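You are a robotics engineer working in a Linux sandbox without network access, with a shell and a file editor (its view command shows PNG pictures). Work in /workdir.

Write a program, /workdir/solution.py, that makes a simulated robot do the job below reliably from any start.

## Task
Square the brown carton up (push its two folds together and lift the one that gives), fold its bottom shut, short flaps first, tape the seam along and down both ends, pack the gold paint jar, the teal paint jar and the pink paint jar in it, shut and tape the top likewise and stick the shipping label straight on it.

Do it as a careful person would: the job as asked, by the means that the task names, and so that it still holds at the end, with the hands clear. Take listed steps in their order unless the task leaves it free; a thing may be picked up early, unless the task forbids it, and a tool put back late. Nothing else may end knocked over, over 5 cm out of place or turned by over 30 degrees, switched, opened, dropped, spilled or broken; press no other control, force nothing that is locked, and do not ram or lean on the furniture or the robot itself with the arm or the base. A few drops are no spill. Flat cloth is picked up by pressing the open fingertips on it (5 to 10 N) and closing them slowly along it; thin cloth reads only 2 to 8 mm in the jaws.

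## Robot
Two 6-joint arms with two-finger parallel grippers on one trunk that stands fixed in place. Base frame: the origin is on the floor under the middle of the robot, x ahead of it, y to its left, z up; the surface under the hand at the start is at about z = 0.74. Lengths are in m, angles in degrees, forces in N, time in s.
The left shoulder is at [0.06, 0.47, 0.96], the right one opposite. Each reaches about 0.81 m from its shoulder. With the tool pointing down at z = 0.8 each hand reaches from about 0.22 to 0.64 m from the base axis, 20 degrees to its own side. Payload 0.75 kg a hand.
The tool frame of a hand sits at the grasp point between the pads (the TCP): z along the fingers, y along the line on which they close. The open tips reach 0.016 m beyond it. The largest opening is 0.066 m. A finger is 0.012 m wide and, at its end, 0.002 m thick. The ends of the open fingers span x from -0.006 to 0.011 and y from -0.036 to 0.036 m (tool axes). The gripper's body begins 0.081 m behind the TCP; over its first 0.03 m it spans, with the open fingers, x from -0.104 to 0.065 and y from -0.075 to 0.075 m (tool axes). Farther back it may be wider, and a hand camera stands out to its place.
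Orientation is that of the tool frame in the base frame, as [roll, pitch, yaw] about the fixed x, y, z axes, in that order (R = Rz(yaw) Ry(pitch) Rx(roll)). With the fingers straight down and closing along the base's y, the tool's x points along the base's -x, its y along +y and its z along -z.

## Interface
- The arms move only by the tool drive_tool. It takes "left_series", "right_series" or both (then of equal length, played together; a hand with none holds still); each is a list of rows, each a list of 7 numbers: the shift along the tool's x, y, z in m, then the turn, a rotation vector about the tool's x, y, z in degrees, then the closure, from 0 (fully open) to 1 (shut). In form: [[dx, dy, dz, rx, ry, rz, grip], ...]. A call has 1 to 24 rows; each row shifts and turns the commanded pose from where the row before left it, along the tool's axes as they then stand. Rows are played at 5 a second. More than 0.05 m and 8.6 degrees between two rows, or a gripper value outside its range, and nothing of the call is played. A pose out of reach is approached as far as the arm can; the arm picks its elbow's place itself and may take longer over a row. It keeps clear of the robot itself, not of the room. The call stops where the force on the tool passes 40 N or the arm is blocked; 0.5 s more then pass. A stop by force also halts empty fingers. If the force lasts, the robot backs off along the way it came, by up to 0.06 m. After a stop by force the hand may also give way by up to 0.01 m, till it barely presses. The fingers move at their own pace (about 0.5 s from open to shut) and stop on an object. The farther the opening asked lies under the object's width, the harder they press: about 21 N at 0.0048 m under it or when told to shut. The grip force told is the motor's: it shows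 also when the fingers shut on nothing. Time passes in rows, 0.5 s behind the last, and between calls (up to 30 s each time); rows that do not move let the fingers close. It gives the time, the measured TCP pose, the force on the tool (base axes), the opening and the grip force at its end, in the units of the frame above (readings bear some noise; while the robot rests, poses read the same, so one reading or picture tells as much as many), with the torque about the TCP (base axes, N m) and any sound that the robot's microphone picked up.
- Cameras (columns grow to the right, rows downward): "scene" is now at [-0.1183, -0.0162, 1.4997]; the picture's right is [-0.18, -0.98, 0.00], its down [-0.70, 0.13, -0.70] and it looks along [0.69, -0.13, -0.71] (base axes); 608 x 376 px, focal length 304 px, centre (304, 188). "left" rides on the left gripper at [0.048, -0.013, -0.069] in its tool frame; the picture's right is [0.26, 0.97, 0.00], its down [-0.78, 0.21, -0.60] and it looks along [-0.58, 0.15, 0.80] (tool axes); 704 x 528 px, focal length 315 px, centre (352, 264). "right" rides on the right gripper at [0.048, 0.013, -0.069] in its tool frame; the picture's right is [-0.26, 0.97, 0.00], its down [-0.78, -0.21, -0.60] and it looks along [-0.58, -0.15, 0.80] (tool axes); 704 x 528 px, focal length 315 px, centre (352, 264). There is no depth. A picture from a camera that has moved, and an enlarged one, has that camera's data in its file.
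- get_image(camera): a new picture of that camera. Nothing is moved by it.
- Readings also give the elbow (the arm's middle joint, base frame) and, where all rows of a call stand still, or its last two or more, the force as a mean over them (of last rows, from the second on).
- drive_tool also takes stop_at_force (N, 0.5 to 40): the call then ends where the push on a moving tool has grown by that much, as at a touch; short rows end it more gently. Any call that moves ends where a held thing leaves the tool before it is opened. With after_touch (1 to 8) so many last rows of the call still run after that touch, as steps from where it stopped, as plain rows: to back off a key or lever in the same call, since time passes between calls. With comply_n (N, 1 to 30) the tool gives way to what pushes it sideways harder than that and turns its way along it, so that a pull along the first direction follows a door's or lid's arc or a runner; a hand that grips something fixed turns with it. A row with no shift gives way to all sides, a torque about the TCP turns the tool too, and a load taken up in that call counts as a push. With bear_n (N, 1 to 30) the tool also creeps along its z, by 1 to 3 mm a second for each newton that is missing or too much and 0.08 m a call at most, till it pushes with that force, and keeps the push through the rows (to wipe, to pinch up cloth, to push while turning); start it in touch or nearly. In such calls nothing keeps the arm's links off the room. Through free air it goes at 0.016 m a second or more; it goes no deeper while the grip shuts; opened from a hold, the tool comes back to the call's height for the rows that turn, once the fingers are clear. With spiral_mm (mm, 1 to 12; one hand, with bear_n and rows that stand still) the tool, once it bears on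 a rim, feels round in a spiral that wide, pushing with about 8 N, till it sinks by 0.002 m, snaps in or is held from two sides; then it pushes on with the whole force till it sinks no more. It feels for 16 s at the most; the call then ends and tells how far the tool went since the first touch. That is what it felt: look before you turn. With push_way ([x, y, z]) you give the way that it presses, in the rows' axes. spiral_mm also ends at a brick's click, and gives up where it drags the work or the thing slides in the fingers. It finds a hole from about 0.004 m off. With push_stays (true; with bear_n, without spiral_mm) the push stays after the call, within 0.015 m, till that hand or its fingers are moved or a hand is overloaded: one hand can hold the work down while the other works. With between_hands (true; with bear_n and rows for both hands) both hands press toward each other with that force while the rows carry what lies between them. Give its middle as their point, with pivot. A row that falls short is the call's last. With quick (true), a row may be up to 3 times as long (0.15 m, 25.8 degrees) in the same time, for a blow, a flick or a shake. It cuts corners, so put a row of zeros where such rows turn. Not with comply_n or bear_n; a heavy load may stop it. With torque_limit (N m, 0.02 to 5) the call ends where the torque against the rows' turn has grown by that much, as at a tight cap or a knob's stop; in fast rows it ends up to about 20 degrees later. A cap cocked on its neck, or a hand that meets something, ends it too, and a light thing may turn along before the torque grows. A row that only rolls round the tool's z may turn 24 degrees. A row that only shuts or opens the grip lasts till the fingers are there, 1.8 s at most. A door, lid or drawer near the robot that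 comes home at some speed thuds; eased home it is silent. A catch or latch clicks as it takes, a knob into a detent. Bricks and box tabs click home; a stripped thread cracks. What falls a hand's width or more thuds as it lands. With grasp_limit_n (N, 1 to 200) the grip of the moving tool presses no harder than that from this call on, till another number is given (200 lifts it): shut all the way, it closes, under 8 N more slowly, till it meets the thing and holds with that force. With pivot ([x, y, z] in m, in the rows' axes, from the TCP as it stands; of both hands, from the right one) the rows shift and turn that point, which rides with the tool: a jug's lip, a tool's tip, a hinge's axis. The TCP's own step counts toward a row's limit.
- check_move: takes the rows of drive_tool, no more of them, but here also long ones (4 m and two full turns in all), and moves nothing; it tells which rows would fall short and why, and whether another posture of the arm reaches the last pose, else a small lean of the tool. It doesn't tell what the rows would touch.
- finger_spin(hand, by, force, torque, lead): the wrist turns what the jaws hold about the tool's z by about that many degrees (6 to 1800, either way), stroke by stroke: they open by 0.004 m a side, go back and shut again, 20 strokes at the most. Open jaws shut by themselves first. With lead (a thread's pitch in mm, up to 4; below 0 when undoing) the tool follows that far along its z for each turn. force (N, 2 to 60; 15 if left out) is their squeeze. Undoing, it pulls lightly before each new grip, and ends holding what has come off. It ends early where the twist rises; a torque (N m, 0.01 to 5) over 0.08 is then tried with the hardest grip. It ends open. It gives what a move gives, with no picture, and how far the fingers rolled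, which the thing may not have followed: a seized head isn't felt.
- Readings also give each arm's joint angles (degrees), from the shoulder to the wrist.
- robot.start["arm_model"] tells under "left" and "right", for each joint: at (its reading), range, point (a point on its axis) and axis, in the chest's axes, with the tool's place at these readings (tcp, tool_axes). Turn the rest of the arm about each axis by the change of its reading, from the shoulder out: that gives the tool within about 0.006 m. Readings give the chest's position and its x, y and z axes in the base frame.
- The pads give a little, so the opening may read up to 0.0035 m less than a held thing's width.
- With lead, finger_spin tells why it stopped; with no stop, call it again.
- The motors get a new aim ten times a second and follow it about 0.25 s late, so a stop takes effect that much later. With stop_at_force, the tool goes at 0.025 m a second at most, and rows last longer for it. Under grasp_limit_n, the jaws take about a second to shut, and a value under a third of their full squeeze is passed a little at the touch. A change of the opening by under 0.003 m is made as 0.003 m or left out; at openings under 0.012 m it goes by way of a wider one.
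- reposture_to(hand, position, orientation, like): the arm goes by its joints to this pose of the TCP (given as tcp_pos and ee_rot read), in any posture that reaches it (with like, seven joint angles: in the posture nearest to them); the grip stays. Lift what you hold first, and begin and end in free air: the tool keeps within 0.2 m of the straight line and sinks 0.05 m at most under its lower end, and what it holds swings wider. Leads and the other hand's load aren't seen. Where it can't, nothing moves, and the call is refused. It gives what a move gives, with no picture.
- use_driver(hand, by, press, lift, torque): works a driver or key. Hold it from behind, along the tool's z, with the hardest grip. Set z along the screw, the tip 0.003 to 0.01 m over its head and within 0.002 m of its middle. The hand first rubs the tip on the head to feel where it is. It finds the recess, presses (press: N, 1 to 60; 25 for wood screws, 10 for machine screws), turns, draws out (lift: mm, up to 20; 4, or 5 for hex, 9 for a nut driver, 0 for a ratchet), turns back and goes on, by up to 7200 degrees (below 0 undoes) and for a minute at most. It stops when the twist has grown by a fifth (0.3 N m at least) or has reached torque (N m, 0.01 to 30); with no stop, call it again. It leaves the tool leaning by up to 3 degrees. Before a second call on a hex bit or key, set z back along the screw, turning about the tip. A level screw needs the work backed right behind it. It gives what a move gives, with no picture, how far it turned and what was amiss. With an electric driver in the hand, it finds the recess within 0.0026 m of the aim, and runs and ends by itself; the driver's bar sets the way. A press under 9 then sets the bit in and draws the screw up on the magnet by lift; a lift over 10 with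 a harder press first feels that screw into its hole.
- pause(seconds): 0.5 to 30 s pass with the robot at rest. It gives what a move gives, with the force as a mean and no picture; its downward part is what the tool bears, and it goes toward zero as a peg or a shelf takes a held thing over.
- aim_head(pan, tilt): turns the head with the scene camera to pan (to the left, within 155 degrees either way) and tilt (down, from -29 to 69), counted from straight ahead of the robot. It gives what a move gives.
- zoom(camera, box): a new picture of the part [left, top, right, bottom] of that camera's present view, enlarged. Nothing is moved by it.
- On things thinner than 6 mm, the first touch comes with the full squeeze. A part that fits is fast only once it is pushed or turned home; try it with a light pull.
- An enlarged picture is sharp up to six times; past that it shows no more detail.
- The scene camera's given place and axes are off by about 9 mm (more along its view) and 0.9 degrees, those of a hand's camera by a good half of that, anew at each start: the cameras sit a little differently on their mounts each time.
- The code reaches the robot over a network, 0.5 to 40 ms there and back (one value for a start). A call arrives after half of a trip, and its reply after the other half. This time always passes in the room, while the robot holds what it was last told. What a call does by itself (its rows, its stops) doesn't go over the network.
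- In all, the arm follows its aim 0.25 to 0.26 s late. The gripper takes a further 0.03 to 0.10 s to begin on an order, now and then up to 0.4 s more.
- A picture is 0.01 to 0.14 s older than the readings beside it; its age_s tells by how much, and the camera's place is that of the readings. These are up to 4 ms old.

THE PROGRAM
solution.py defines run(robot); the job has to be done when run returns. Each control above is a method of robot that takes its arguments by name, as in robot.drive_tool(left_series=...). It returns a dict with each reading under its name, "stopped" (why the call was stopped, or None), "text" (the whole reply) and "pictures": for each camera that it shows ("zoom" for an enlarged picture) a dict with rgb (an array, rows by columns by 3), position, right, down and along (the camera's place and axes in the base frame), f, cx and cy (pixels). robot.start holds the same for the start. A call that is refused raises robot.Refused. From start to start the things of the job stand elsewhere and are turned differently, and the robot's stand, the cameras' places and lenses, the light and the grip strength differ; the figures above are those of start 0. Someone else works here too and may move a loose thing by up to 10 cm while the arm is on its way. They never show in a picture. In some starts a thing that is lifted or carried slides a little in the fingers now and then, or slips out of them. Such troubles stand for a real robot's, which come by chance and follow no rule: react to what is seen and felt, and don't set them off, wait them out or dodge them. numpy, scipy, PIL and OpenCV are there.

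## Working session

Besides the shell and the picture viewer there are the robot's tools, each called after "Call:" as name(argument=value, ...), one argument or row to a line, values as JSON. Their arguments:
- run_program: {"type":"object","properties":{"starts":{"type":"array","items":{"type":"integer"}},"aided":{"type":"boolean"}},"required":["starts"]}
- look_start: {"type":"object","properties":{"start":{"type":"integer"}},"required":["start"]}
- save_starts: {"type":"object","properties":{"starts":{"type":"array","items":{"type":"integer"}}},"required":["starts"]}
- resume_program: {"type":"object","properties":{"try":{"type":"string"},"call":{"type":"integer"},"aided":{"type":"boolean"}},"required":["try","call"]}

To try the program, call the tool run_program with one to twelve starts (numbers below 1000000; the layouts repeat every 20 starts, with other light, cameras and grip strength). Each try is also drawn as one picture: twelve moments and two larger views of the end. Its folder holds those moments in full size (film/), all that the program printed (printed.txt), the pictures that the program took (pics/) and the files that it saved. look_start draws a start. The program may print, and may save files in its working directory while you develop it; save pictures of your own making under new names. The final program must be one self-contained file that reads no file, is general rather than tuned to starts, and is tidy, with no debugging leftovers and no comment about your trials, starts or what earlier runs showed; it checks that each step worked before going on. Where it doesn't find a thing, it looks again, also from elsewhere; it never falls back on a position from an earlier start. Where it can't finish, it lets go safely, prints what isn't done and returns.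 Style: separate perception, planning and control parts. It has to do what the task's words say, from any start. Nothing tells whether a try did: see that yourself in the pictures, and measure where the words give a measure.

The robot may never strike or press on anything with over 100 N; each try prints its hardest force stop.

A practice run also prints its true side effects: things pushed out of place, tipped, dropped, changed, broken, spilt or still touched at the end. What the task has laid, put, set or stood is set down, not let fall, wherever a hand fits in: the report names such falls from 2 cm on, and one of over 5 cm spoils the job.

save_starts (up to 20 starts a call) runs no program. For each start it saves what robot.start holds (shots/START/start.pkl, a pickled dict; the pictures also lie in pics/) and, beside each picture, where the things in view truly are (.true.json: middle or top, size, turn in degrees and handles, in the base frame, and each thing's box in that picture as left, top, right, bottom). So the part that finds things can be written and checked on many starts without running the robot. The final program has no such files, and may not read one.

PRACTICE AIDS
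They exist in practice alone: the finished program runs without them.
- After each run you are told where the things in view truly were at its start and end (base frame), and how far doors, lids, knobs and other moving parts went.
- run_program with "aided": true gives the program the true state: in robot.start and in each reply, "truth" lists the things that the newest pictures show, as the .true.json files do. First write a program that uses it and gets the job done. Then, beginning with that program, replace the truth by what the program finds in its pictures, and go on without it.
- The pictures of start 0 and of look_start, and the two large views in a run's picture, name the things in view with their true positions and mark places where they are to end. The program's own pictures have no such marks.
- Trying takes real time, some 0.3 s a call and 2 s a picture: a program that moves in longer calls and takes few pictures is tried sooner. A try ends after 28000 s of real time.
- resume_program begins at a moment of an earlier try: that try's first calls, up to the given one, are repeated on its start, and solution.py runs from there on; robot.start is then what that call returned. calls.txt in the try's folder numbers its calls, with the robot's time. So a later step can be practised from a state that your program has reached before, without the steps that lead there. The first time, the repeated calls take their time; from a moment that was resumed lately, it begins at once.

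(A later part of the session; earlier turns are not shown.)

```bash
cd /workdir; ls src tools; cat tools/b.sh; wc -l src/*; cmp solution.py /tmp/final_125.py && echo same; ls runs | tail -30
```

```text
src:
a_geom.py
b_things.py
c_percept.py
d_plan.py
e_control.py
f_job.py
z_dev.py

tools:
b.sh
c.sh
calib0.py
calib1.py
calib2.py
calib3.py
colours.py
common.py
dry.py
ed.py
far2.py
fr.py
g1.py
g2.py
g3.py
gripfit.py
gunfit.py
j1.py
l.sh
last.sh
lay.py
layouts.py
m.sh
mont.py
near2.py
nearwall.py
pt.py
pt1.py
pt2.py
refit.py
s.sh
show.sh
st.py
study.py
tape.py
terms.py
top2.py
tp.sh
#!/bin/bash
# b.sh STOP [RESUME run-dir index] : development build ; b.sh final : the clean program
cd /workdir
for f in a_geom b_things c_percept d_plan e_control f_job; do cat src/$f.py; [ $f != f_job ] && echo && echo; done > solution.py
if [ "$1" != final ]; then
  R=None; [ -n "$2" ] && D=runs/$2 && { [ -d $D ] || D=$(ls -d runs/$2* | head -1); } && R="'/workdir/$D/st_$3.pkl'" && grep "^=== $3 " $D/log.txt
  echo "STOP, RESUME, BLIND_END = ${1:-99}, $R, ${BLIND:-True}; ATTEMPTS = ${ATT:-3}" >> solution.py; cat src/z_dev.py >> solution.py; [ -f dev/patch.py ] && cat dev/patch.py >> solution.py
fi
python3 -m py_compile solution.py
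   184 src/a_geom.py
   161 src/b_things.py
   437 src/c_percept.py
   545 src/d_plan.py
   215 src/e_control.py
   680 src/f_job.py
   161 src/z_dev.py
  2383 total
same
118_start150
119_start147
120_start66
121_start161
121_start162
121_start163
121_start164
121_start165
121_start166
121_start167
121_start168
121_start169
121_start170
121_start171
121_start172
122_start168
123_start171
124_start171
125_start173
125_start174
125_start175
125_start176
125_start177
125_start178
125_start179
125_start180
125_start181
125_start182
125_start183
125_start184
```

```bash
cd /workdir; cat src/f_job.py
```

```text
# =====================================================================================================
# The job
# =====================================================================================================

ATTEMPTS = 4


def seen(thing, name):
    if thing is None:
        raise Trouble(f"the {name} is not to be seen")
    return thing


def require(condition, complaint):
    if not condition:
        raise Trouble(complaint)


def is_near(carton, other):
    return norm(carton.p - other.p) < 0.015 and abs(carton.heading - other.heading) < 6


class Job:
    """Each step begins and ends with the arms parked, looks before it acts and checks what came of it."""

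    def __init__(self, robot):
        self.arms, self.eyes = Arms(robot), Eyes(robot)
        self.carton = Carton(0.35, -0.1, roll=LYING, skew=FLAT_SKEW)
        self.jars, self.packed, self.overbends = {}, [], list(OVERBENT_SKEWS)
        self.gun = self.gun_home = self.grip = self.jar_home = self.label = self.overview = None
        self.furniture, self.table_edge, self.gun_drift = [], 0.0, np.zeros(3)

    def steps(self):
        return [("look over the table", self.survey),
                *((f"move the {colour} jar aside", self.clear_jar, colour) for colour in JARS),
                ("open the carton", self.open_carton),
                ("stand the carton up", self.stand_up),
                ("square the carton", self.set_square),
                ("fold the bottom's short flaps", self.fold_shorts),
                ("shut and tape the bottom", self.shut_and_tape),
                ("tip the carton on its side", self.tip_over),
                ("stand the carton on its bottom", self.stand_up),
                *((f"pack the {colour} jar", self.pack_jar, colour) for colour in JARS),
                ("set the carton for taping", self.set_square),
                ("fold the top's short flaps", self.fold_shorts),
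                ("shut and tape the top", self.shut_and_tape),
                ("stick the label on", self.stick_label),
                ("leave the tape gun in its place", self.tidy_gun)]

    # ----- looking ------------------------------------------------------------------------------------

    def room(self, *more):
        jars = [part for colour, jar in self.jars.items() if colour not in self.packed for part in placed(jar, JAR)]
        shape = self.furniture + placed(self.label, FEEDER) + placed(self.gun or self.gun_home, GUN) + jars + list(more)
        return Room(shape, self.table_edge)

    def find(self, name, finder, radius, near):
        """Looks with the head and, if that won't do, with each hand that has nothing else to do."""
        found = self.eyes.find(finder, radius, near)
        for hand in self.arms.parked():
            if found is None:
                self.arms.approach(OPEN, **{hand: [lookout(hand)]})
                found = finder(self.eyes.from_hand(hand))
                self.arms.park(hand)
        return seen(found, name)

    def see_carton(self, *others):
        """Finds the carton, in the state that it should be in or with one of these changes."""
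        states = dict.fromkeys([self.carton, *(self.carton.but(**changes) for changes in others)])
        self.carton = self.find("carton", lambda view: find_carton(view, *states), 0.27, self.carton.p)
        return self.carton

    def glimpse_carton(self):
        """With the hands over it. Gives the view too."""
        view = self.eyes.close_up(self.carton.p, 0.27)
        return fit_carton(view, view.evidence("brown"), self.carton)[0], view

    def carton_stayed(self):
        carton, view = self.glimpse_carton()
        require(is_near(carton, self.carton), "the carton was moved")
        return view

    def see_jar(self, colour):
        near = self.jars[colour].p if colour in self.jars else None
        self.jars[colour] = self.find(f"{colour} jar", lambda view: find_jar(view, colour), 0.16, near)
        return self.jars[colour].p

    def see_gun(self):
        self.gun = self.find("tape gun", find_gun, 0.25, self.gun and self.gun.p)
        return self.gun

    def see_grip(self):
        tool = self.arms.pose("right")
        view = self.eyes.close_up(tool @ SWUNG_GRIP.inverse() @ (-0.1, 0.03, 0), 0.17)
        self.grip = seen(find_grip(view, tool), "tape gun in the hand")

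    def see_label(self):
        near = self.label and self.label.p
        self.label = self.find("label on its feeder", lambda view: find_label(view, FEEDER_TOP, near=near), 0.14, near)
        return self.label

    def survey(self):
        self.arms.park()
        ahead = self.eyes.calibrate()
        self.overview = self.eyes.wide(30, 55)
        self.table_edge = find_table_edge(ahead)
        leaflet = find_leaflet(ahead, self.table_edge)
        self.furniture = cloths(self.overview) + (placed(leaflet, LEAFLET_BULK) if leaflet else [])
        for colour in JARS:
            if (jar := find_jar(ahead, colour)) is not None:
                self.jars[colour] = jar
        self.label, self.gun = find_label(ahead, FEEDER_TOP), find_gun(ahead)
        self.see_label()
        self.gun_home = self.see_gun()

    # ----- the jars -----------------------------------------------------------------------------------

    def take_jar(self, colour, grip, later):
        """Takes the jar by its lid; grip gives the hand's pose for a jar's foot and a height above it."""
        arms, foot = self.arms, self.jars[colour].p
        arms.approach(OPEN, left=[grip(foot, 0.1), grip(foot, 0), *later])
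        arms.move(left=grip(foot, 0.04))
        arms.settle("left")
        jar = find_jar(self.eyes.past_open_fingers(arms.pose("left")), colour, foot)
        require(jar is not None and norm(jar.p - foot) < 0.04, "the jar was moved")
        foot = jar.p
        arms.move(left=[grip(foot, 0.04), grip(foot, 0.03), grip(foot, 0), SHUT, SHUT], step=0.015)
        arms.hold("left", "jar")
        self.jar_home = grip(foot, 0)
        return foot

    def clear_jar(self, colour):
        foot = self.see_jar(colour)
        if foot[1] > 0.3:
            return
        spot = seen(plan_parking(self.room(), lambda point: bare_table(self.overview, point), foot), "free place for a jar")
        tilt = tilt_for("left", foot, spot)

        def grip(place, up):
            return jar_grip(place, bearing("left", place), tilt, up)

        foot = self.take_jar(colour, grip, [grip(spot, 0)])
        self.arms.move(left=[grip(foot, 0.085), grip(spot, 0.085)])
        self.jars[colour] = Pose(spot)
        self.set_jar_down(grip(spot, 0))
        self.arms.park("left")

    def set_jar_down(self, grip):
        self.arms.move(left=grip.shifted(0, 0, 0.02))
        self.arms.move(left=[grip.shifted(0, 0, -0.003), OPEN, OPEN, grip.shifted(0, 0, 0.05)], step=0.01)

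    def pack_jar(self, colour):
        berth = BERTHS[len(self.packed)]
        if not in_reach(self.see_carton(), berth):
            self.carry(turning(self.carton, plan_packing(self.room(), self.carton), 4))
            require(in_reach(self.see_carton(), berth), "the carton is out of reach")
        carton, foot = self.carton, self.see_jar(colour)
        require(norm((foot - carton.p)[:2]) > 0.09, "the jar is in the carton, but not in its place")
        entry, end = berth[:2]
        azimuth = plan_jar_azimuth(self.room(), carton, berth, foot)

        def grip(place, up):
            return jar_grip(place, azimuth, berth[3], up)

        way = [grip(foot, 0.19), in_berth(carton, berth, entry, 0.19)]
        self.take_jar(colour, grip, way)
        self.arms.move(left=way)
        self.arms.settle("left")
        hanging = way[-1].p - (JAR_GRIP + 0.004) * UP
        miss = seen(find_carried_jar(self.carton_stayed(), colour, hanging), "jar in the hand") - hanging
        aim = carton.at(carton.place - 0.85 * miss)
        self.arms.move(left=[in_berth(aim, berth, entry, up) for up in (0.17, 0.035)], step=0.02)
        self.arms.move(left=[in_berth(aim, berth, spot, 0.011) for spot in (entry, end)], step=0.006)
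        self.arms.move(left=[in_berth(aim, berth, end, -0.002), closure(0.058)], step=0.004)
        self.arms.move(left=[in_berth(aim, berth, spot, up) for spot, up in ((end, 0.036), (entry, 0.056), (entry, 0.16))],
                       step=0.015)
        require(lies_in(self.eyes.from_hand("left"), colour, carton), "the jar is not in the carton")
        self.packed.append(colour)
        self.arms.park("left")

    # ----- squaring the carton up ---------------------------------------------------------------------

    def clamp_folds(self, floor, stances, later):
        """Puts the shut fingers against both folds, in postures that serve for the later place too.

        Gives, for each hand, the carton's floor as that hand feels it.
        """
        arms = self.arms

        def beside(z, floors):
            return both(lambda hand: beside_fold(floors[hand], hand, 0.018, z[hand] if isinstance(z, dict) else z, stances))

        floors = both(lambda hand: floor)
        arms.approach(SHUT, **both(lambda hand: [beside_fold(place, hand, 0.018, z, stances) for place, z in
                                                 ((floor, 0.07), (floor, 0), (later, 0))]))
        self.carton_stayed()
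        arms.move(**beside(0.022, floors))
        arms.settle(*HANDS)
        arms.move(**beside(0.012, floors))
        arms.feel(0.035, left=-UP, right=-UP)
        floors = both(lambda hand: floor.shifted(0, 0, arms.tip(hand)[2] - TABLE))
        require(all(abs(each.p[2] - TABLE) < 0.018 for each in floors.values()), "a hand came down on something")
        arms.move(**beside({"left": 0.0005, "right": 0.0065}, floors), step=0.005)
        arms.feel(0.04, together=True, **both(lambda hand: -SIDE[hand] * floor.R[:, 1]))
        return both(lambda hand: floors[hand] @ Pose(
            (0, (floor.inverse() @ arms.tip(hand))[1] - fold_y(hand) - SIDE[hand] * 0.0013, 0)))

    def slide_flat(self, room, flat, goal):
        stances, along = plan_sliding(room, flat, goal)
        self.clamp_folds(flat.floor @ Pose((along, 0, 0)), stances, goal.floor @ Pose((along, 0, 0)))
        held = both(lambda hand: flat.floor.inverse() @ self.arms.want(hand).shifted(0, 0, 0.001))
        self.carton = goal
        self.arms.move(**both(lambda hand: [step.floor @ held[hand] for step in turning(flat, goal)]), step=0.012, swing=3)
        self.arms.move(**both(lambda hand: [goal.floor @ held[hand].shifted(0, SIDE[hand] * 0.024, up) for up in (0, 0.04)]))
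        self.arms.park()
        require(norm(self.see_carton().p - goal.p) < 0.03, "the carton did not slide along")

    def prise(self, floor, height, force):
        """Pushes the right fold at that height and lifts it. Gives the height and the push with which it gave, or None."""
        arms, z, push = self.arms, height, 0.01

        def span():
            return norm(arms.tip("left") - arms.tip("right"))

        for _ in range(4):
            arms.move(right=[on_arc(floor, 0, y, z=z + up) for y, up in ((-0.012, 0.004), (-0.012, 0), (0.006, 0))], step=0.005)
            miss = (floor.inverse() @ arms.tip("right"))[2] - height
            if abs(miss) < 0.0005:
                break
            z -= 0.7 * miss
        while True:
            arms.move(right=on_arc(floor, 0, push, z=z + 0.015), step=0.004)
            missing = force + arms.force("right") @ floor.R[:, 1]
            if missing < 2 or push > 0.04:
                break
            push += np.clip(missing / 2000, 0.002, 0.006)
        flat = span()
        arms.move(right=[on_arc(floor, 14, push - 0.001, z=z), on_arc(floor, 23, push - 0.006, z=z)], step=0.008)
        if flat - span() > 0.003:
            return z, push
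        arms.move(right=[on_arc(floor, 14, push - 0.006, z=z), on_arc(floor, 4, 0.004, z=z)], step=0.008)
        return None

    def open_carton(self):
        """Slides the flat carton to where both hands get at it, pushes its folds together and bends it past square."""
        arms, room = self.arms, self.room()
        if self.see_carton({"skew": FLAT_SKEW}).skew < 50:
            return
        goal, along = plan_opening(room, self.carton)
        if goal is not self.carton:
            self.slide_flat(room, self.carton, goal)
        flat = self.carton
        floor = flat.floor @ Pose((along, 0, 0))
        floors = self.clamp_folds(floor, OPENING_STANCES, floor)
        arms.move(left=beside_fold(floors["left"], "left", 0, -0.0005))
        tries = (self.prise(floors["right"], height, force) for height, force in
                 ((0.007, 22), (0.0083, 22), (0.0057, 22), (0.0043, 22), (0.0075, 28), (0.0095, 28), (0.005, 28)))
        z, push = seen(next(filter(None, tries), None), "fold that gives")

        def right(*points):
            return [on_arc(floors["right"], *point, z=z) for point in points]

        def left(*points):
            return [raising(floors["left"], *point) for point in points]

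        arms.move(right=right((32, push / 2), (45, 0.007), (58, 0.005, 0.002), (66, 0.003, 0.003), (80, 0.002, 0.003)), step=0.008)
        arms.move(left=left((80, 0.015), (80, 0.035), (80, 0.06)), step=0.006)
        arms.move(left=left((92, 0.06), (104, 0.06), (115, 0.06), (104, 0.045), (92, 0.02), (80, 0)),
                  right=right(*((angle, 0.002, 0.004) for angle in (92, 104, 115, 104, 92, 80))), step=0.008)
        arms.move(right=right((66, 0.002, 0.003), (58, 0, 0.002), (50, -0.004), (50, -0.03)), step=0.008)
        arms.move(left=beside_fold(floors["left"], "left", 0.025, 0.02))
        arms.park()
        self.carton = flat.skewed(LEANING_SKEW)
        require(abs(self.see_carton().skew) < 50, "the carton fell flat again")

    def shove(self, lying, by):
        arms, hand = self.arms, "left" if lying.y > 0 else "right"
        way = [shoving(lying, *point) for point in ((-0.02, 0.05), (-0.02,), (by,), (by - 0.02,), (by - 0.02, 0.05))]
        arms.approach(OPEN, **{hand: way})
        self.carton_stayed()
        self.carton = shoved(lying, by)
        arms.move(**{hand: way}, step=0.012)
        arms.park(hand)
        return self.see_carton()

    def stand_up(self):
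        arms, room, lying = self.arms, self.room(), self.see_carton({"roll": LYING}, {"roll": STANDING})
        if lying.roll == STANDING:
            return
        by, _ = plan_shove(room, lying)
        lying = self.shove(lying, by) if by else lying
        standing = plan_standing(room, lying)
        way_to, way_round = standing_up(lying, standing)
        arms.approach(OPEN, left=way_to + way_round)
        arms.move(left=way_to[1])
        arms.settle("left")
        self.carton_stayed()
        arms.move(left=[way_to[2], SHUT, SHUT, *way_round[:2]], step=0.01, swing=5)
        arms.hold("left", "carton")
        self.carton = standing
        arms.move(left=way_round[2:], step=0.012, swing=5)
        arms.feel(0.05, left=-UP)
        arms.move(left=[OPEN, OPEN, arms.want("left").shifted(0, 0, 0.055)], step=0.012)
< truncated lines 304-396 >
...")

    def fold_longs(self, carton):
        """Both hands fold the long flaps to a roof; the left one, its jaws astride the ridge, presses that flat and holds it."""
        arms, angles = self.arms, (-18, 0, 12, 24, 36, 48, 58)
        left = [push_long(carton, "left", angle + np.interp(angle, (0, 24), (0, 8))) for angle in angles]
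        right = [push_long(carton, "right", angle) for angle in angles]
        arms.approach({"left": OPEN, "right": closure(HOLDING_GAP)}, left=[left[0].shifted(0.06 * UP), *left, on_seam(carton, 0, 0)],
                      right=[right[0].shifted(0.06 * UP), *right])
        arms.move(left=left[0].shifted(0.04 * UP), right=right[0].shifted(0.04 * UP))
        arms.settle(*HANDS)
        self.carton_stayed()
        arms.move(left=left, right=right, step=0.007)
        arms.move(left=[on_seam(carton, -0.004, 0.024), on_seam(carton, -0.002, 0.012)], step=0.006, swing=4)
        arms.move(right=right[-1] @ Pose((0, 0, -0.07)), step=0.012)
        arms.move(left=(on_seam(carton, 0, -0.014), closure(HOLDING_GAP)), step=0.006)
        arms.park("right")
        self.carton = carton.but(flaps=FLAPS_SHUT, skew=0.0)
        return self.see_carton()

    def hover_over_gun(self):
        """Gives the gun once it has stayed where it was seen. If someone has moved it, that is its place from then on."""
        for _ in range(ATTEMPTS):
            before, gun = self.gun, self.see_gun()
            if before is not None and norm(gun.p - before.p) > 0.025:
                self.gun_home = gun
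            down, rise, _ = gun_pickup(gun)
            self.arms.approach(OPEN, right=[down[0].shifted(0, 0, 0.04), *down, *rise])
            self.arms.move(right=down[0].toward(down[1], 0.15))
            self.arms.settle("right")
            if filled(self.eyes.close_up(gun.p, 0.25), "vivid", placed(gun, GUN_ROLL + GUN_RED)) > 0.7:
                return gun
            self.arms.park("right")
        raise Trouble("the tape gun does not stay in its place")

    def take_gun(self):
        arms = self.arms
        down, rise, spin = gun_pickup(self.hover_over_gun())
        self.gun = None
        arms.move(right=down[1], step=0.015)
        pressed = max(0.0, -arms.lag("right")[2] - 0.003)
        arms.move(right=[down[1].shifted(0, 0, pressed), SHUT, SHUT])
        arms.hold("right", "tape gun")
        arms.move(right=rise, step=0.015)
        arms.move(right=spin, step=0.025, swing=7)

    def return_gun(self):
        """Allows for how far from its place the gun ended before, and feels for the table as the gun may have slid."""
        arms = self.arms
        down, rise, spin = gun_pickup(self.gun_home.shifted(-self.gun_drift), askew=10)
        way = spin[::-1] + [rise[-1], down[1].shifted(0, 0, 0.07)]
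        arms.glide(right=[posture_for("right", way + [down[1]])])
        arms.move(right=way[1:], step=0.025, swing=7)
        arms.move(right=down[1].shifted(0, 0, 0.024), step=0.008)
        arms.feel(0.05, right=-UP)
        arms.move(right=[OPEN, OPEN, down[0], down[0].shifted(0, 0, 0.05)], step=0.015)
        arms.park("right")
        self.gun = self.gun_home
        self.gun_drift = np.clip(self.gun_drift + self.see_gun() @ GUN_MIDDLE - self.gun_home @ GUN_MIDDLE, -0.03, 0.03)

    def tidy_gun(self):
        def in_place():
            off = self.gun_home.inverse() @ self.gun
            return norm(off @ GUN_MIDDLE - GUN_MIDDLE) < 0.038 and abs(off.yaw) < 26

        if not in_place():
            self.take_gun()
            self.return_gun()
        require(in_place(), "the tape gun is not back in its place")

    def roll(self, carton, *points, step=0.005):
        """Takes the roller through the points and gives what was heard: the tape rips wherever it takes hold."""
        heard = len(self.arms.sounds)
        self.arms.move(right=[taping(carton, self.grip, *point) for point in points], step=step, swing=3)
        return self.arms.sounds[heard:]

    def press(self, carton, points, where, firm=lambda: False):
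        """Goes on through the points till the tape takes hold or the push is firm, and gives that point."""
        point = next((point for point in points if "rip" in self.roll(carton, point) or firm()), None)
        require(point is not None, f"the tape did not stick to the {where}")
        return point

    def tape_far_wall(self, carton):
        """Presses the tape on, rolls it down the wall and up to the edge, and ends over the top.

        The later the wall is met, the farther out and the lower the roller is than it looks. Gives by how much.
        """
        roll, self.grip = partial(self.roll, carton), SWUNG_GRIP
        self.arms.glide(right=[posture_for("right", [taping(carton, self.grip, *point) for point in TAPE_ROUTE])])
        roll((0.16, 0.04, -20), step=0.02)
        self.see_grip()
        roll((0.16, 0.04, -25), (0.155, -0.01, -25), step=0.02)
        self.see_grip()
        roll((0.15, -0.015, -25))
        along, *_ = self.press(carton, [(u, -0.015, -25) for u in np.arange(0.118, 0.07, -0.005)], "far wall")
        late = 0.85 * (0.107 - along)
        for push in (0.004, 0.009, 0.014):
            roll((along - push, late - 0.018, -25), (along - push, late - 0.032, -25))
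            roll((along - push, late - 0.016, -25))
            held = "rip" in roll((along - push, late + 0.018, -25))
            roll((0.13 - late, late + 0.024, -25), step=0.01)
            if held:
                break
            roll((0.145, 0.02, -25), (0.14, late - 0.018, -25), step=0.01)
        roll((0.13, 0.04, -20), (0.112, 0.045, -5), (0.1, 0.045, 8), step=0.01)
        return late

    def tape_top(self, carton, late):
        """On the way the left hand leaves the seam to the roller and rests lightly beside it."""
        arms, roll = self.arms, partial(self.roll, carton)

        def press(points):
            return self.press(carton, points, "top", lambda: arms.lag("right")[2] < free - 0.0135)

        def roll_to(along, z):
            return press([(along - late, z - deeper, 8) for deeper in (0, 0.005, 0.01)])[1]

        self.see_grip()
        roll((0.092 - late, 0.03, 8), step=0.01)
        free = arms.lag("right")[2]
        along, z, _ = press([(0.092 - late - 0.002 * k, 0.008 - 0.005 * k, 8) for k in range(7)])
        roll((along, z - 0.005, 8))
        z = roll_to(0.04, z - 0.005)
        arms.move(left=[arms.want("left").shifted(0, 0, 0.03), SHUT, beside_seam(carton, -0.04, 0.08, 0.045),
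                        beside_seam(carton, 0, 0.08, 0.04)], step=0.015)
        z = roll_to(-0.03, roll_to(0.005, z))
        arms.move(left=[beside_seam(carton, 0, 0.05, up) for up in (0.038, 0.025)], step=0.008)
        for _ in range(2):
            arms.feel(0.05, left=-UP)
        roll((-0.102 - late, roll_to(-0.065, z), 8))
        roll((-0.105 - late, 0.03, 8), (-0.12, 0.033, 25), (-0.138, 0.028, 50), (-0.137, 0.015, 64), step=0.008)

    def tape_near_wall(self, carton, began):
        """Dabs lower and lower till the tape takes hold, which may be on the edge, and rolls it down from a little below that.

        Gives whether the tape has held together till it got round the edge.
        """
        roll = partial(self.roll, carton)

        def dabs():
            for height in drop + vec(0.006, -0.006, -0.018):
                roll((-0.137, height + 0.012, 68), (-0.132, height - 0.004, 68), step=0.008)
                yield from ((-0.105 + 0.01 * k, height + 0.0055 * k, 70 + 2 * k, 0.003 + 0.004 * k) for k in range(3))

        self.see_grip()
        drop = unseen_drop(carton, self.arms.pose("right") @ self.grip.inverse())
        along, z, *stance = self.press(carton, dabs(), "near wall")
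        whole = "snap" not in self.arms.sounds[began:]
        roll((-0.137, z - 0.004, 68), (-0.132, z - 0.022, 68), step=0.008)
        any("snap" in roll((along + 0.003, z - down, *stance)) for down in (0.018, 0.033, 0.046, 0.058))
        roll((-0.13, 0, 68), (-0.15, 0.04, 40), (-0.16, 0.06, 15), step=0.01)
        roll((-0.1, 0.1, 0), (0.06, 0.12, -10), step=0.02)
        return whole

    def shut_and_tape(self):
        arms, carton = self.arms, self.fold_longs(self.see_carton({"flaps": SHORTS_IN}, {"flaps": HALF_SHUT}))
        self.take_gun()
        late = self.tape_far_wall(carton)
        began = len(arms.sounds)
        self.tape_top(carton, late)
        whole = self.tape_near_wall(carton, began)
        arms.move(left=[beside_seam(carton, 0, 0.055, 0.028), (beside_seam(carton, 0, 0.06, 0.05), OPEN), OPEN], step=0.01)
        arms.park("left")
        self.return_gun()
        carton = self.see_carton({"flaps": HALF_SHUT})
        require(whole, "the tape tore off")
        require(is_taped(self.eyes.close_up(carton.p, 0.18), carton), "the tape does not run along the seam and down the wall")
        if carton.is_tube:
            self.carton = lying_after(carton)

    # ----- the label ----------------------------------------------------------------------------------

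    def take_label(self, label, tilt, azimuth):
        """Feels for the feeder's top and front, then pinches the end that juts out. Gives what the arm's reading is off by."""
        arms, off = self.arms, np.zeros(3)

        def grip(**offsets):
            return label_grip(label.shifted(off), tilt, azimuth=azimuth, **offsets)

        arms.approach(SHUT, left=label_route(label, self.carton, tilt, azimuth))
        arms.move(left=grip(along=0.03, up=0.04))
        arms.settle("left")
        arms.move(left=grip(along=0.03, up=0.02), step=0.008)
        arms.feel(0.05, left=-UP)
        off += UP * (arms.tip("left")[2] - FEEDER_TOP - 0.007)
        arms.move(left=[grip(along=0.03, up=0.015), grip(along=-0.045, up=0.015), closure(0.035), grip(along=-0.045)], step=0.015)
        arms.settle("left")
        arms.move(left=grip(along=0.004), step=0.008)
        arms.feel(0.045, left=label.R[:, 0])
        off += label.R[:, 0] * ((arms.pose("left").p - grip().p) @ label.R[:, 0] - 0.0195)
        arms.move(left=[grip(along=0.003), SHUT, SHUT], step=0.008)
        arms.move(left=[grip(along=-back, up=up) for back, up in
                        ((0, 0.008), (0.01, 0.015), (0.03, 0.02), (0.06, 0.03), (0.11, 0.05))], step=0.005)
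        arms.move(left=grip(along=-0.11, up=0.11))
        return off

    def aim_label(self, correction, azimuth):
        """Holds the label over the carton and sets it straight by eye. Gives the correction to the hand's pose for that."""
        for _ in range(ATTEMPTS):
            shown = label_shown(self.carton)
            self.arms.move(left=laying(shown, correction, azimuth), step=0.012, swing=4)
            self.arms.settle("left")
            carton, _ = self.glimpse_carton()
            if not is_near(carton, self.carton):
                self.carton = carton
                continue
            miss = seen(find_hanging_label(self.eyes.close_up(carton.rim.p, 0.14), label_pinch(shown)), "label in the hand")
            correction = miss.inverse() @ correction
            if norm(miss.p) < 0.005 and norm(turn_of(miss.R)) < 3.5:
                break
        return correction

    def stick_label(self):
        """The left hand lays the label on, far end first; the right one tacks that end and then presses the rest down."""
        arms, label, carton = self.arms, self.see_label(), self.see_carton()
        room = Room(self.furniture + [carton.shape.reshape(-1, 3)], self.table_edge)
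        tilt, azimuth = plan_label(room, label, carton)
        correction = self.aim_label(Pose(self.take_label(label, tilt, azimuth) @ label.R), azimuth)
        place = label_place(self.carton)

        def grips(*points):
            return [laying(place, correction, azimuth, *point) for point in points]

        arms.move(left=grips((0.017, 0.07), (0.015, 0.05), (0.011, 0.04), (0.007, 0.028), (0.004, 0.015), (0.003, 0.01)), step=0.005)
        arms.feel(0.03, left=-UP)
        arms.move(left=arms.want("left").shifted(0, 0, 0.005))
        arms.approach(SHUT, right=[on_label(place, 0.04, 0, 0.05)])
        arms.move(right=on_label(place, 0.04, 0, 0.018))
        arms.feel(0.04, right=-UP)
        down = (place.inverse() @ arms.want("right") @ FINGERTIP)[2] - 0.001
        arms.move(left=[(arms.want("left").shifted(0, 0, 0.005), closure(0.012)), *grips((-0.012, 0.01), (-0.04, 0.014))], step=0.005)
        arms.move(left=grips((-0.08, 0.05)))
        arms.park("left")
        for spot in ((0, 0), (-0.04, 0.02), (-0.04, -0.018), (0.04, -0.018), (0.04, 0.02)):
            arms.move(right=[arms.want("right").shifted(0, 0, 0.02), *(on_label(place, *spot, z) for z in (down + 0.02, down))], step=0.008)
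        arms.move(right=arms.want("right").shifted(0, 0, 0.04))
        arms.park("right")
        stuck = find_label(self.eyes.close_up(place.p, 0.14), place.p[2], (place.yaw,), place.p)
        require(stuck is not None and abs(wrap(stuck.yaw - place.yaw, 180)) < 10 and norm(stuck.p - place.p) < 0.02,
                "the label is not straight on the carton")

    # ----- the whole ----------------------------------------------------------------------------------

    def let_go(self):
        """Puts back a jar or the tape gun, leaves anything else where it is, and parks the arms."""
        arms = self.arms
        arms.relax()
        if arms.holds("right") == "tape gun":
            arms.move(right=arms.want("right").shifted(unit(arms.want("right").p - self.carton.p) * 0.03 + 0.08 * UP), step=0.015)
        if arms.holds("left") == "jar":
            height = max(arms.want("left").p[2], self.jar_home.p[2] + 0.19)
            arms.move(left=[Pose((*pose.p[:2], height), pose.R) for pose in (arms.want("left"), self.jar_home)])
            self.set_jar_down(self.jar_home)
        free = [hand for hand in HANDS if arms.holds(hand) != "tape gun" and hand not in arms.parked()]
        if free:
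            arms.move(**{hand: [closure(min(FULL_OPENING, arms.opening(hand) + 0.008))] * 2 for hand in free})
            with suppress(Trouble):
                arms.move(**{hand: arms.want(hand) @ Pose((0, 0, -0.04)) for hand in free}, step=0.012)
            arms.park(*free)
        if arms.holds("right"):
            self.return_gun()

    def succeeds(self, name, step, *arguments):
        try:
            step(*arguments)
            return True
        except (Trouble, self.arms.robot.Refused) as trouble:
            print(f"Trying to {name}: {trouble}.")
            return False

    def attempt(self, *step):
        for _ in range(ATTEMPTS):
            if self.succeeds(*step):
                return True
            if not any(self.succeeds("let go", self.let_go) for _ in range(ATTEMPTS)):
                break
        return False


def run(robot):
    job = Job(robot)
    steps = job.steps()
    while steps and job.attempt(*steps[0]):
        del steps[0]
    print("Not done: " + ", ".join(name for name, *_ in steps) + "." if steps else "The carton is packed, taped and labelled.")
```

```bash
cd /workdir; sed -n 300,400p src/f_job.py
```

```text
        self.carton = standing
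        arms.move(left=way_round[2:], step=0.012, swing=5)
        arms.feel(0.05, left=-UP)
        arms.move(left=[OPEN, OPEN, arms.want("left").shifted(0, 0, 0.055)], step=0.012)
        arms.park("left")
        require(self.see_carton({"roll": LYING}).roll == STANDING, "the carton does not stand")

    def carry(self, way):
        """Holds the standing carton by its short flaps and takes it through these places and skews."""
        arms, first, last = self.arms, way[0], way[-1]

        def grip(carton, hand, *point):
            return eased(hand, by_short_flap(carton, hand, *point), 0.59)

        def held(hand):
            return [grip(step, hand, 10).shifted(0, 0, 0.004) for step in way] + [grip(last, hand, 7)]

        arms.approach(OPEN, **both(lambda hand: [grip(first, hand, 7, 0.06, 10), *held(hand)]))
        arms.move(**both(lambda hand: grip(first, hand, 7, 0.045, 10)))
        arms.settle(*HANDS)
        self.carton_stayed()
        arms.move(**both(lambda hand: [grip(first, hand, 7, 0, 10), SHUT, SHUT]), step=0.01)
        for hand in HANDS:
            arms.hold(hand, "carton")
        arms.move(**both(held), step=0.012, swing=4)
        arms.move(**both(lambda hand: [OPEN, OPEN, grip(last, hand, 7, 0.06, 10)]), step=0.012)
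        arms.park()
        self.carton = last

    def set_square(self):
        """Bends out what skew the standing carton has and carries it to where it is taped."""
        carton, room = self.see_carton(), self.room()
        goal = plan_taping(room, carton.but(skew=0.0) if carton.may_shear else carton)
        way = turning(carton, goal, 4)
        if carton.skew > SQUARE_SKEW and self.overbends:
            overbent = plan_overbending(room, carton, self.overbends[0])
            way = turning(carton, overbent) + turning(overbent, goal)
        self.carry(way)
        del self.overbends[:1]
        skew = self.see_carton().skew
        require(abs(skew) <= SQUARE_SKEW * (1 if skew > 0 and self.overbends else 2), "the carton is not square")

    def tip_over(self):
        """A quarter turn between the fingertips of both hands; the carton may roll on to its bottom by itself."""
        arms, rolls = self.arms, ({"roll": UPSIDE_DOWN}, {"roll": STANDING})
        first = self.see_carton(*rolls)
        if first.roll != UPSIDE_DOWN:
            return
        last, slopes = plan_hug(self.room(), first)
        gaps = both(lambda hand: 0.0)

        def hugging(*points):
            return both(lambda hand: [hug(carton, hand, slopes[hand], gaps[hand] + gap, lift) for carton, gap, lift in points])

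        way = [(step, -HUG_SQUEEZE, lift) for step, lift in zip(turning(first, last), HUG_LIFTS)]
        arms.approach(SHUT, **hugging((first, 0.04, 0.08), *way))
        arms.move(**hugging((first, 0.04, 0), (first, 0.018, 0)))
        arms.settle(*HANDS)
        self.carton_stayed()
        inward = both(lambda hand: SIDE[hand] * first.pose.R[:, 0])
        arms.feel(0.04, together=True, **inward)
        gaps = both(lambda hand: (hugging((first, 0, 0))[hand][0].p - arms.want(hand).p) @ inward[hand])
        arms.move(**hugging((first, -HUG_SQUEEZE, 0)))
        self.carton = last
        arms.move(**hugging(*way, (last, -HUG_SQUEEZE, 0.002)), step=0.02, swing=7, between_hands=True, bear_n=12)
        arms.move(**hugging((last, 0.05, 0.002)), step=0.008)
        arms.move(**hugging((last, 0.06, 0.1)))
        arms.park()
        require(self.see_carton(*rolls).roll != UPSIDE_DOWN, "the carton is still upside down")

    # ----- shutting and taping ------------------------------------------------------------------------

    def fold_shorts(self):
        """Pushes both short flaps in, then breaks their creases by pinching each against its wall."""
        arms, carton = self.arms, self.see_carton()

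        def pushing(*points):
            return both(lambda hand: [push_short(carton, hand, *point) for point in points])

        def pinching(*points):
            return both(lambda hand: [astride(carton, hand, *point) if isinstance(point, tuple) else point for point in points])

        arms.approach(closure(PUSHING_GAP), **pushing((-25, 0.06), (115,)))
        arms.move(**pushing((-25, 0.045)))
        arms.settle(*HANDS)
        self.carton_stayed()
        arms.move(**pushing(*((angle,) for angle in (-25, 0, 15, 30, 45, 60, 75, 90, 103, 116, 90, 60)), (45, 0.03)), step=0.008)
        self.carton = carton.but(flaps=(60, 0))
        self.carton_stayed()
        arms.move(**pinching((-0.02, 0.065), OPEN, (-0.01, 0.055)), step=0.015)
        arms.move(**pinching((-0.012, 0.01), (-0.016, -0.025), closure(0.04), (-0.008, -0.025), closure(0.025), (-0.004, -0.025),
                             SHUT, SHUT), step=0.008)
        pinched = all(0.0025 < arms.opening(hand) < 0.011 for hand in HANDS)
        arms.move(**pinching(closure(0.03), (-0.01, -0.025), OPEN, (-0.016, -0.025), (-0.016, 0.09)), step=0.008)
        arms.park()
        self.carton = carton.but(flaps=SHORTS_IN)
        require(pinched, "a short flap was not pinched")

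    def fold_longs(self, carton):
        """Both hands fold the long flaps to a roof; the left one, its jaws astride the ridge, presses that flat and holds it."""
        arms, angles = self.arms, (-18, 0, 12, 24, 36, 48, 58)
```

```bash
cd /workdir; sed -n 1,290p src/d_plan.py
```

```text
# =====================================================================================================
# Planning
# =====================================================================================================

DOWN = axes(-UP, y=(0, 1, 0))
FINGERTIP = vec(0.002, 0, 0.016)


def aimed(azimuth, tilt):
    """Fingers down, and tilted to point toward the azimuth."""
    return rz(azimuth) @ ry(-tilt) @ DOWN


def tip_at(point, R):
    """The tool's pose that puts the middle of the fingertips at the point."""
    return Pose(np.asarray(point) - R @ FINGERTIP, R)


def bearing(hand, point):
    return atan(*(point - shoulder(hand))[1::-1])


def stretch(hand, pose):
    return norm(pose @ (0, 0, -HAND) - shoulder(hand))


def eased(hand, pose, limit, pivot=FINGERTIP):
    """The pose, leant about a point of the tool toward the shoulder as far as the arm's reach needs it."""
    point = pose @ pivot
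    axis = unit(np.cross(pose @ (0, 0, -HAND) - point, shoulder(hand) - point))
    leant = (Pose(point, turn(degrees * axis) @ pose.R) @ Pose(-pivot) for degrees in range(46))
    return next((each for each in leant if stretch(hand, each) < limit), pose)


# ----- where the hands go at the carton ---------------------------------------------------------------

# A hand's tilt at a fold, and whether its long camera stalk points away from the robot (1) or toward it (-1).
OPENING_STANCES = {"left": (36, -1), "right": (33, 1)}
LEANING_SKEW, HELD_SKEW, HANGING_SKEW, SQUARE_SKEW = 37.0, 15.0, 28.0, 6.0
OVERBENT_SKEWS = (-65.0, -73.0, -80.0)


def at_fold(floor, hand, y, z, stance):
    """The shut fingers beside the lying carton, their thin edge along its fold."""
    tilt, facing = stance
    return floor @ tip_at((0, y, z), axes((0, -SIDE[hand] * sin(tilt), -cos(tilt)), x=(-facing, 0, 0)))


def fold_y(hand):
    return LENGTH / 2 if hand == "left" else -LENGTH / 2 - WIDTH


def beside_fold(floor, hand, gap, z, stances=OPENING_STANCES):
    return at_fold(floor, hand, fold_y(hand) + SIDE[hand] * gap, z, stances[hand])


def on_arc(floor, angle, push=0.0, inward=0.0, z=0.007):
    """The right hand in the fold that rises."""
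    radius = WIDTH - inward
    return at_fold(floor, "right", -LENGTH / 2 - 0.002 - radius * cos(angle) + push, z + radius * sin(angle),
                   OPENING_STANCES["right"])


def raising(floor, angle, along, z=0.0):
    """The left hand in its fold, which it lifts along the wall's slope."""
    point = LENGTH / 2 + 0.0015 - along * cos(angle) + 0.002 * sin(angle), z + along * sin(angle)
    return at_fold(floor, "left", *point, (np.interp(along, (0, 0.015, 0.035, 0.06), (36, 42, 50, 58)), -1))


def pinch(carton, hand, out, back=0.0, tilt=None, slant=0.0, aside=0.0, deep=0.02):
    """The grip on the edge of a short flap that is bent out. The hand tilts outward and slants along the edge."""
    s, tilt = SIDE[hand], out if tilt is None else tilt
    edge = carton.hinge("short", hand) @ Pose((0, 0, 0), rx(-out)) @ Pose((s * aside, 0, FLAP), rx(out - tilt))
    z = vec(-s * sin(slant), 0, -cos(slant))
    return edge @ Pose((deep - back) * z, axes(z, y=(0, s, 0)))


def by_short_flap(carton, hand, out, back=0.0, tilt=None):
    """The grip by which the standing carton is carried."""
    return pinch(carton, hand, out, back, tilt, slant=0 if hand == "left" else -18)


def shoving(lying, by, up=0.0):
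    """The open jaws against the edge of the lying carton's upper flap."""
    edge = lying.pose @ (0, WIDTH / 2 * cos(lying.skew) - 0.018, DEPTH / 2 + FLAP + 0.012 - by)
    return tip_at(edge + up * UP, aimed(lying.heading, 8))


def shoved(lying, by):
    return lying.but(x=lying.x + by * cos(lying.heading), y=lying.y + by * sin(lying.heading))


def standing_up(lying, standing):
    """The left hand's ways to the lying carton's near flap and round with it. Its grip takes out some skew."""
    def grip(carton, out, back=0.0):
        return pinch(carton, "left", out, back, slant=44, aside=0.027, deep=0.028)

    cartons = turning(lying.but(skew=min(lying.skew, HELD_SKEW)), standing)
    outward = 0.008 * lying.hinge("short", "left").R[:, 1] * lying.is_tube
    return ([Pose(grip(lying, 0, back).p + outward + up * UP, grip(cartons[0], 0).R) for back, up in ((0.075, 0.01), (0.06, 0), (0, 0))],
            [grip(carton, 1.5 * k).shifted(0, 0, up) for k, (carton, up) in
             enumerate(zip(cartons, (0.01, 0.025, 0.03, 0.03, 0.03, 0.03, 0.022)))])


def turning(first, last, count=6):
    return [first.toward(last, k / count) for k in range(count + 1)]


PUSHING_GAP = 0.056


def astride(carton, hand, y, z, lean=0.0):
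    """The open jaws astride a short wall and its flap; the hand's cameras stay above the long flaps."""
    return carton.hinge("short", hand) @ tip_at((-0.018, y, z), rx(-lean) @ axes((-sin(12), 0, -cos(12)), x=(1, 0, 0)))


def push_short(carton, hand, angle, up=0.0, lean=27.0):
    """The outer finger's pad on a short flap that is folded in by the angle. The pad keeps the walls from giving way."""
    pad = rx(angle) @ (0, CARD / 2, 0.053)
    return astride(carton, hand, pad[1] - PUSHING_GAP / 2 * cos(lean), pad[2] + PUSHING_GAP / 2 * sin(lean) + up, lean)


HOLD_AT, HOLDING_GAP = -0.045, 0.048


def on_seam(carton, across, z):
    """The left hand over the seam, its jaws across it."""
    rim = carton.rim
    R = eased("left", tip_at(rim @ (HOLD_AT, 0, -0.013), aimed(rim.yaw - 22, 30)), 0.575).R
    return tip_at(rim @ (HOLD_AT, across, z), R)


def push_long(carton, hand, angle, up=0.0):
    """The outer finger's pad on a long flap that is folded in by the angle; the inner finger stays above both flaps."""
    hinge = carton.hinge("long", hand)
    if hand == "left":
        R, along, gap = turn(-30 * hinge.R[:, 0]) @ on_seam(carton, 0, 0).R, HOLD_AT + 0.01, FULL_OPENING
    else:
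        R, along, gap = hinge.R @ rz(28) @ axes((0, -sin(41), -cos(41)), x=(1, 0, 0)), -HOLD_AT - 0.04, HOLDING_GAP
    pad = hinge @ (rx(angle) @ (along, CARD / 2, np.interp(angle, (0, 50), (0.057, 0.052))) + up * UP)
    return tip_at(pad - np.sign(R[:, 1] @ hinge.R[:, 1]) * R[:, 1] * gap / 2, R)


def beside_seam(carton, along, across, z):
    """The left hand on its flap, leaning out of the tape gun's way."""
    return carton.rim @ tip_at((along, across, z), rx(-45) @ aimed(0, 10))


HUG_SQUEEZE, HUG_LIFTS = 0.01, (0.028, 0.028, 0.028, 0.027, 0.024, 0.018, 0.01)


def hug(carton, hand, slope, gap, lift=0.0):
    """The shut fingers on a short wall, for the quarter turn from upside down to lying; half way they slope so far down.

    They bear near the edge that ends on top, so that the carton's own weight turns it the right way.
    """
    out, down = vec(-SIDE[hand], 0, 0), unit((0, -1, 1))
    R = axes(down * sin(slope) - out * cos(slope), x=down + out)
    point = out * (LENGTH / 2 + CARD + gap) + (0, 0.036, 0)
    return (carton.pose @ Pose(point - R @ (-0.006, 0, 0.016), R)).shifted(0, 0, lift)


# ----- the jars ---------------------------------------------------------------------------------------

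JAR_GRIP = 0.061
# Where each jar is let down and where it ends, along and across the seam, and the hand's azimuth and tilt.
BERTHS = (((0, 0.036), (-0.002, 0.053), 0, 15), ((0, -0.036), (-0.002, -0.053), 180, 15), ((0.024, 0), (0.006, 0), 180, 8))


def jar_grip(foot, azimuth, tilt, up=0.0):
    return Pose(foot + (JAR_GRIP + up) * UP, aimed(azimuth, tilt))


def tilt_for(hand, *feet):
    """The least tilt with which the hand reaches jars at these places."""
    return min(range(0, 46, 5), key=lambda tilt: max(
        0.575, *(stretch(hand, jar_grip(foot, bearing(hand, foot), tilt, up)) for foot in feet for up in (0, 0.09))))


def in_berth(carton, berth, spot, up):
    floor = carton.pose @ (*spot, 0)
    return jar_grip(vec(*floor[:2], TABLE + CARD), carton.heading + berth[2], berth[3], up)


# ----- the tape gun -----------------------------------------------------------------------------------

def gun_pickup(gun, askew=16):
    """The ways down to the handle, up with the gun on its nose, and round till its roll faces the work.

    The hand keeps askew to the arm by that much, so that the wrist is never straight.
    """
    grip = gun @ TAKING_GRIP.p
    yaw = max(gun.yaw, bearing("right", grip) + askew)

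    def at(pitch, swing=0.0, up=0.0, lag=0.0):
        nose = rz(yaw + swing) @ ry(pitch) @ (vec(0.012, 0.0315, -GUN_AXIS_HEIGHT) - TAKING_GRIP.p)
        return Pose((*grip[:2], TABLE - nose[2] + up), rz(yaw + swing) @ ry(lag) @ TAKING_GRIP.R)

    return ([at(0, up=0.065), at(0)], [at(pitch, pitch / 2) for pitch in (10, 20, 30, 34)],
            [at(pitch, swing, up, pitch - 26) for pitch, swing, up in
             ((50, 35, 0.05), (65, 70, 0.1), (65, 100, 0.14), (65, 130, 0.14))])


def roller_at(carton, along, z, lean, across=0.0):
    """The gun's frame with the roller over the seam; the handle leans toward the robot."""
    return carton.rim @ Pose((along, across + 0.004, z), ry(-lean) @ np.column_stack([(0, 0, -1), (1, 0, 0), (0, -1, 0)]))


def taping(carton, grip, *point):
    """The right hand that holds the gun so; at full stretch the robot would take its own friction for a collision."""
    return eased("right", roller_at(carton, *point) @ grip, 0.57, grip.inverse().p)


def unseen_drop(carton, gun):
    """How much lower the roller is before the near wall than it looks from the head; it sinks as it strays back and aside."""
    along, across, _ = carton.rim.inverse() @ gun.p
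    return -0.3 * (along + 0.145) - 0.65 * (across + 0.007)


TAPE_ROUTE = ((0.17, 0.03, -10), (0.15, -0.025, -25), (0.11, -0.025, -25), (0.1, 0.035, 8), (0.1, 0.01, 8),
              (-0.095, 0.01, 8), (-0.145, 0.025, 50), (-0.145, -0.015, 68), (-0.12, -0.045, 66), (-0.16, 0.06, 15))


# ----- the label --------------------------------------------------------------------------------------

def label_grip(label, tilt, along=0.0, up=0.0, azimuth=0.0):
    """The jaws above and below the label's near end, the hand's long camera stalk to the left."""
    R = rz(azimuth) @ ry(tilt) @ axes((1, 0, 0), y=-UP)
    return label @ tip_at((LABEL_PINCH + along, 0, up), R)


def label_place(carton):
    """On the left half of the top, lying along the seam."""
    return carton.rim @ Pose((0, 0.031, 0.002))


def label_shown(carton):
    """Held so far aside, the hanging label shows against the carton's top when seen from the head."""
    return label_place(carton).shifted(-0.045, 0, 0)


def label_pinch(place, along=0.017, up=0.07):
    return place @ Pose((LABEL_PINCH + along, 0, up))


def laying(place, correction, azimuth, along=0.017, up=0.07):
    """The hand that holds the label over its place; it tilts more as it comes down."""
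    return label_grip(label_pinch(place, along, up) @ correction, 20 - 80 * up, -LABEL_PINCH, 0, azimuth)


def on_label(label, along, across, z):
    return label @ tip_at((along, across, z), rz(135) @ aimed(0, 25))


# ----- room to move -----------------------------------------------------------------------------------

# Balls (x, y, z, radius) that fill a hand, in its tool frame, and the tape gun, in its own.
HAND_BALLS = np.array([(0, 0.057, -0.092, 0.02), (0, -0.057, -0.092, 0.02), (0, 0.025, -0.098, 0.028),
                       (0, -0.025, -0.098, 0.028), (-0.082, 0, -0.108, 0.03), (-0.045, 0, -0.11, 0.026),
                       (-0.03, 0.04, -0.1, 0.022), (-0.03, -0.04, -0.1, 0.022),
                       (0.052, 0.013, -0.072, 0.014), (0.052, -0.013, -0.072, 0.014), (0, 0, -0.14, 0.035),
                       (0, 0, -0.2, 0.045), (0.002, 0, -0.045, 0.022), (0.002, 0, -0.015, 0.012), (0.002, 0, 0.01, 0.004)])
GUN_BALLS = np.array([(-0.108 + 0.028 * cos(a), 0.06 + 0.028 * sin(a), 0, 0.031) for a in range(0, 360, 60)]
                     + [(x, 0.033, 0, 0.019) for x in (-0.18, -0.23, -0.275)] + [(0, 0, z, 0.015) for z in (-0.015, 0.015)])


def balls_at(pose, balls):
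    return np.column_stack([pose @ balls[:, :3], balls[:, 3]])


def arm_balls(hand, pose, joints):
    """The hand and the forearm."""
    wrist = pose @ (0, 0, -HAND)
    elbow = shoulder(hand) + rz(-SIDE[hand] * joints[0]) @ ry(joints[1] + ELBOW_OFFSET) @ UP * UPPER_ARM
    forearm = [(*(wrist + share * (elbow - wrist)), 0.035) for share in (0.25, 0.5)]
    return np.vstack([balls_at(pose, HAND_BALLS), forearm])


def carton_balls(carton):
    corners = carton.shape[:, [0, 1, 4, 5]]
    points = np.concatenate([corners, (corners + corners[:, [2, 3, 0, 1]]) / 2]).reshape(-1, 3)
    return np.column_stack([points, np.zeros(len(points))])


def shortfall(have, comfortable):
    return np.maximum(0.0, 1 - have / comfortable) ** 2


class Room:
    """What stands about on the table, as columns, and how hard it makes a move."""
```

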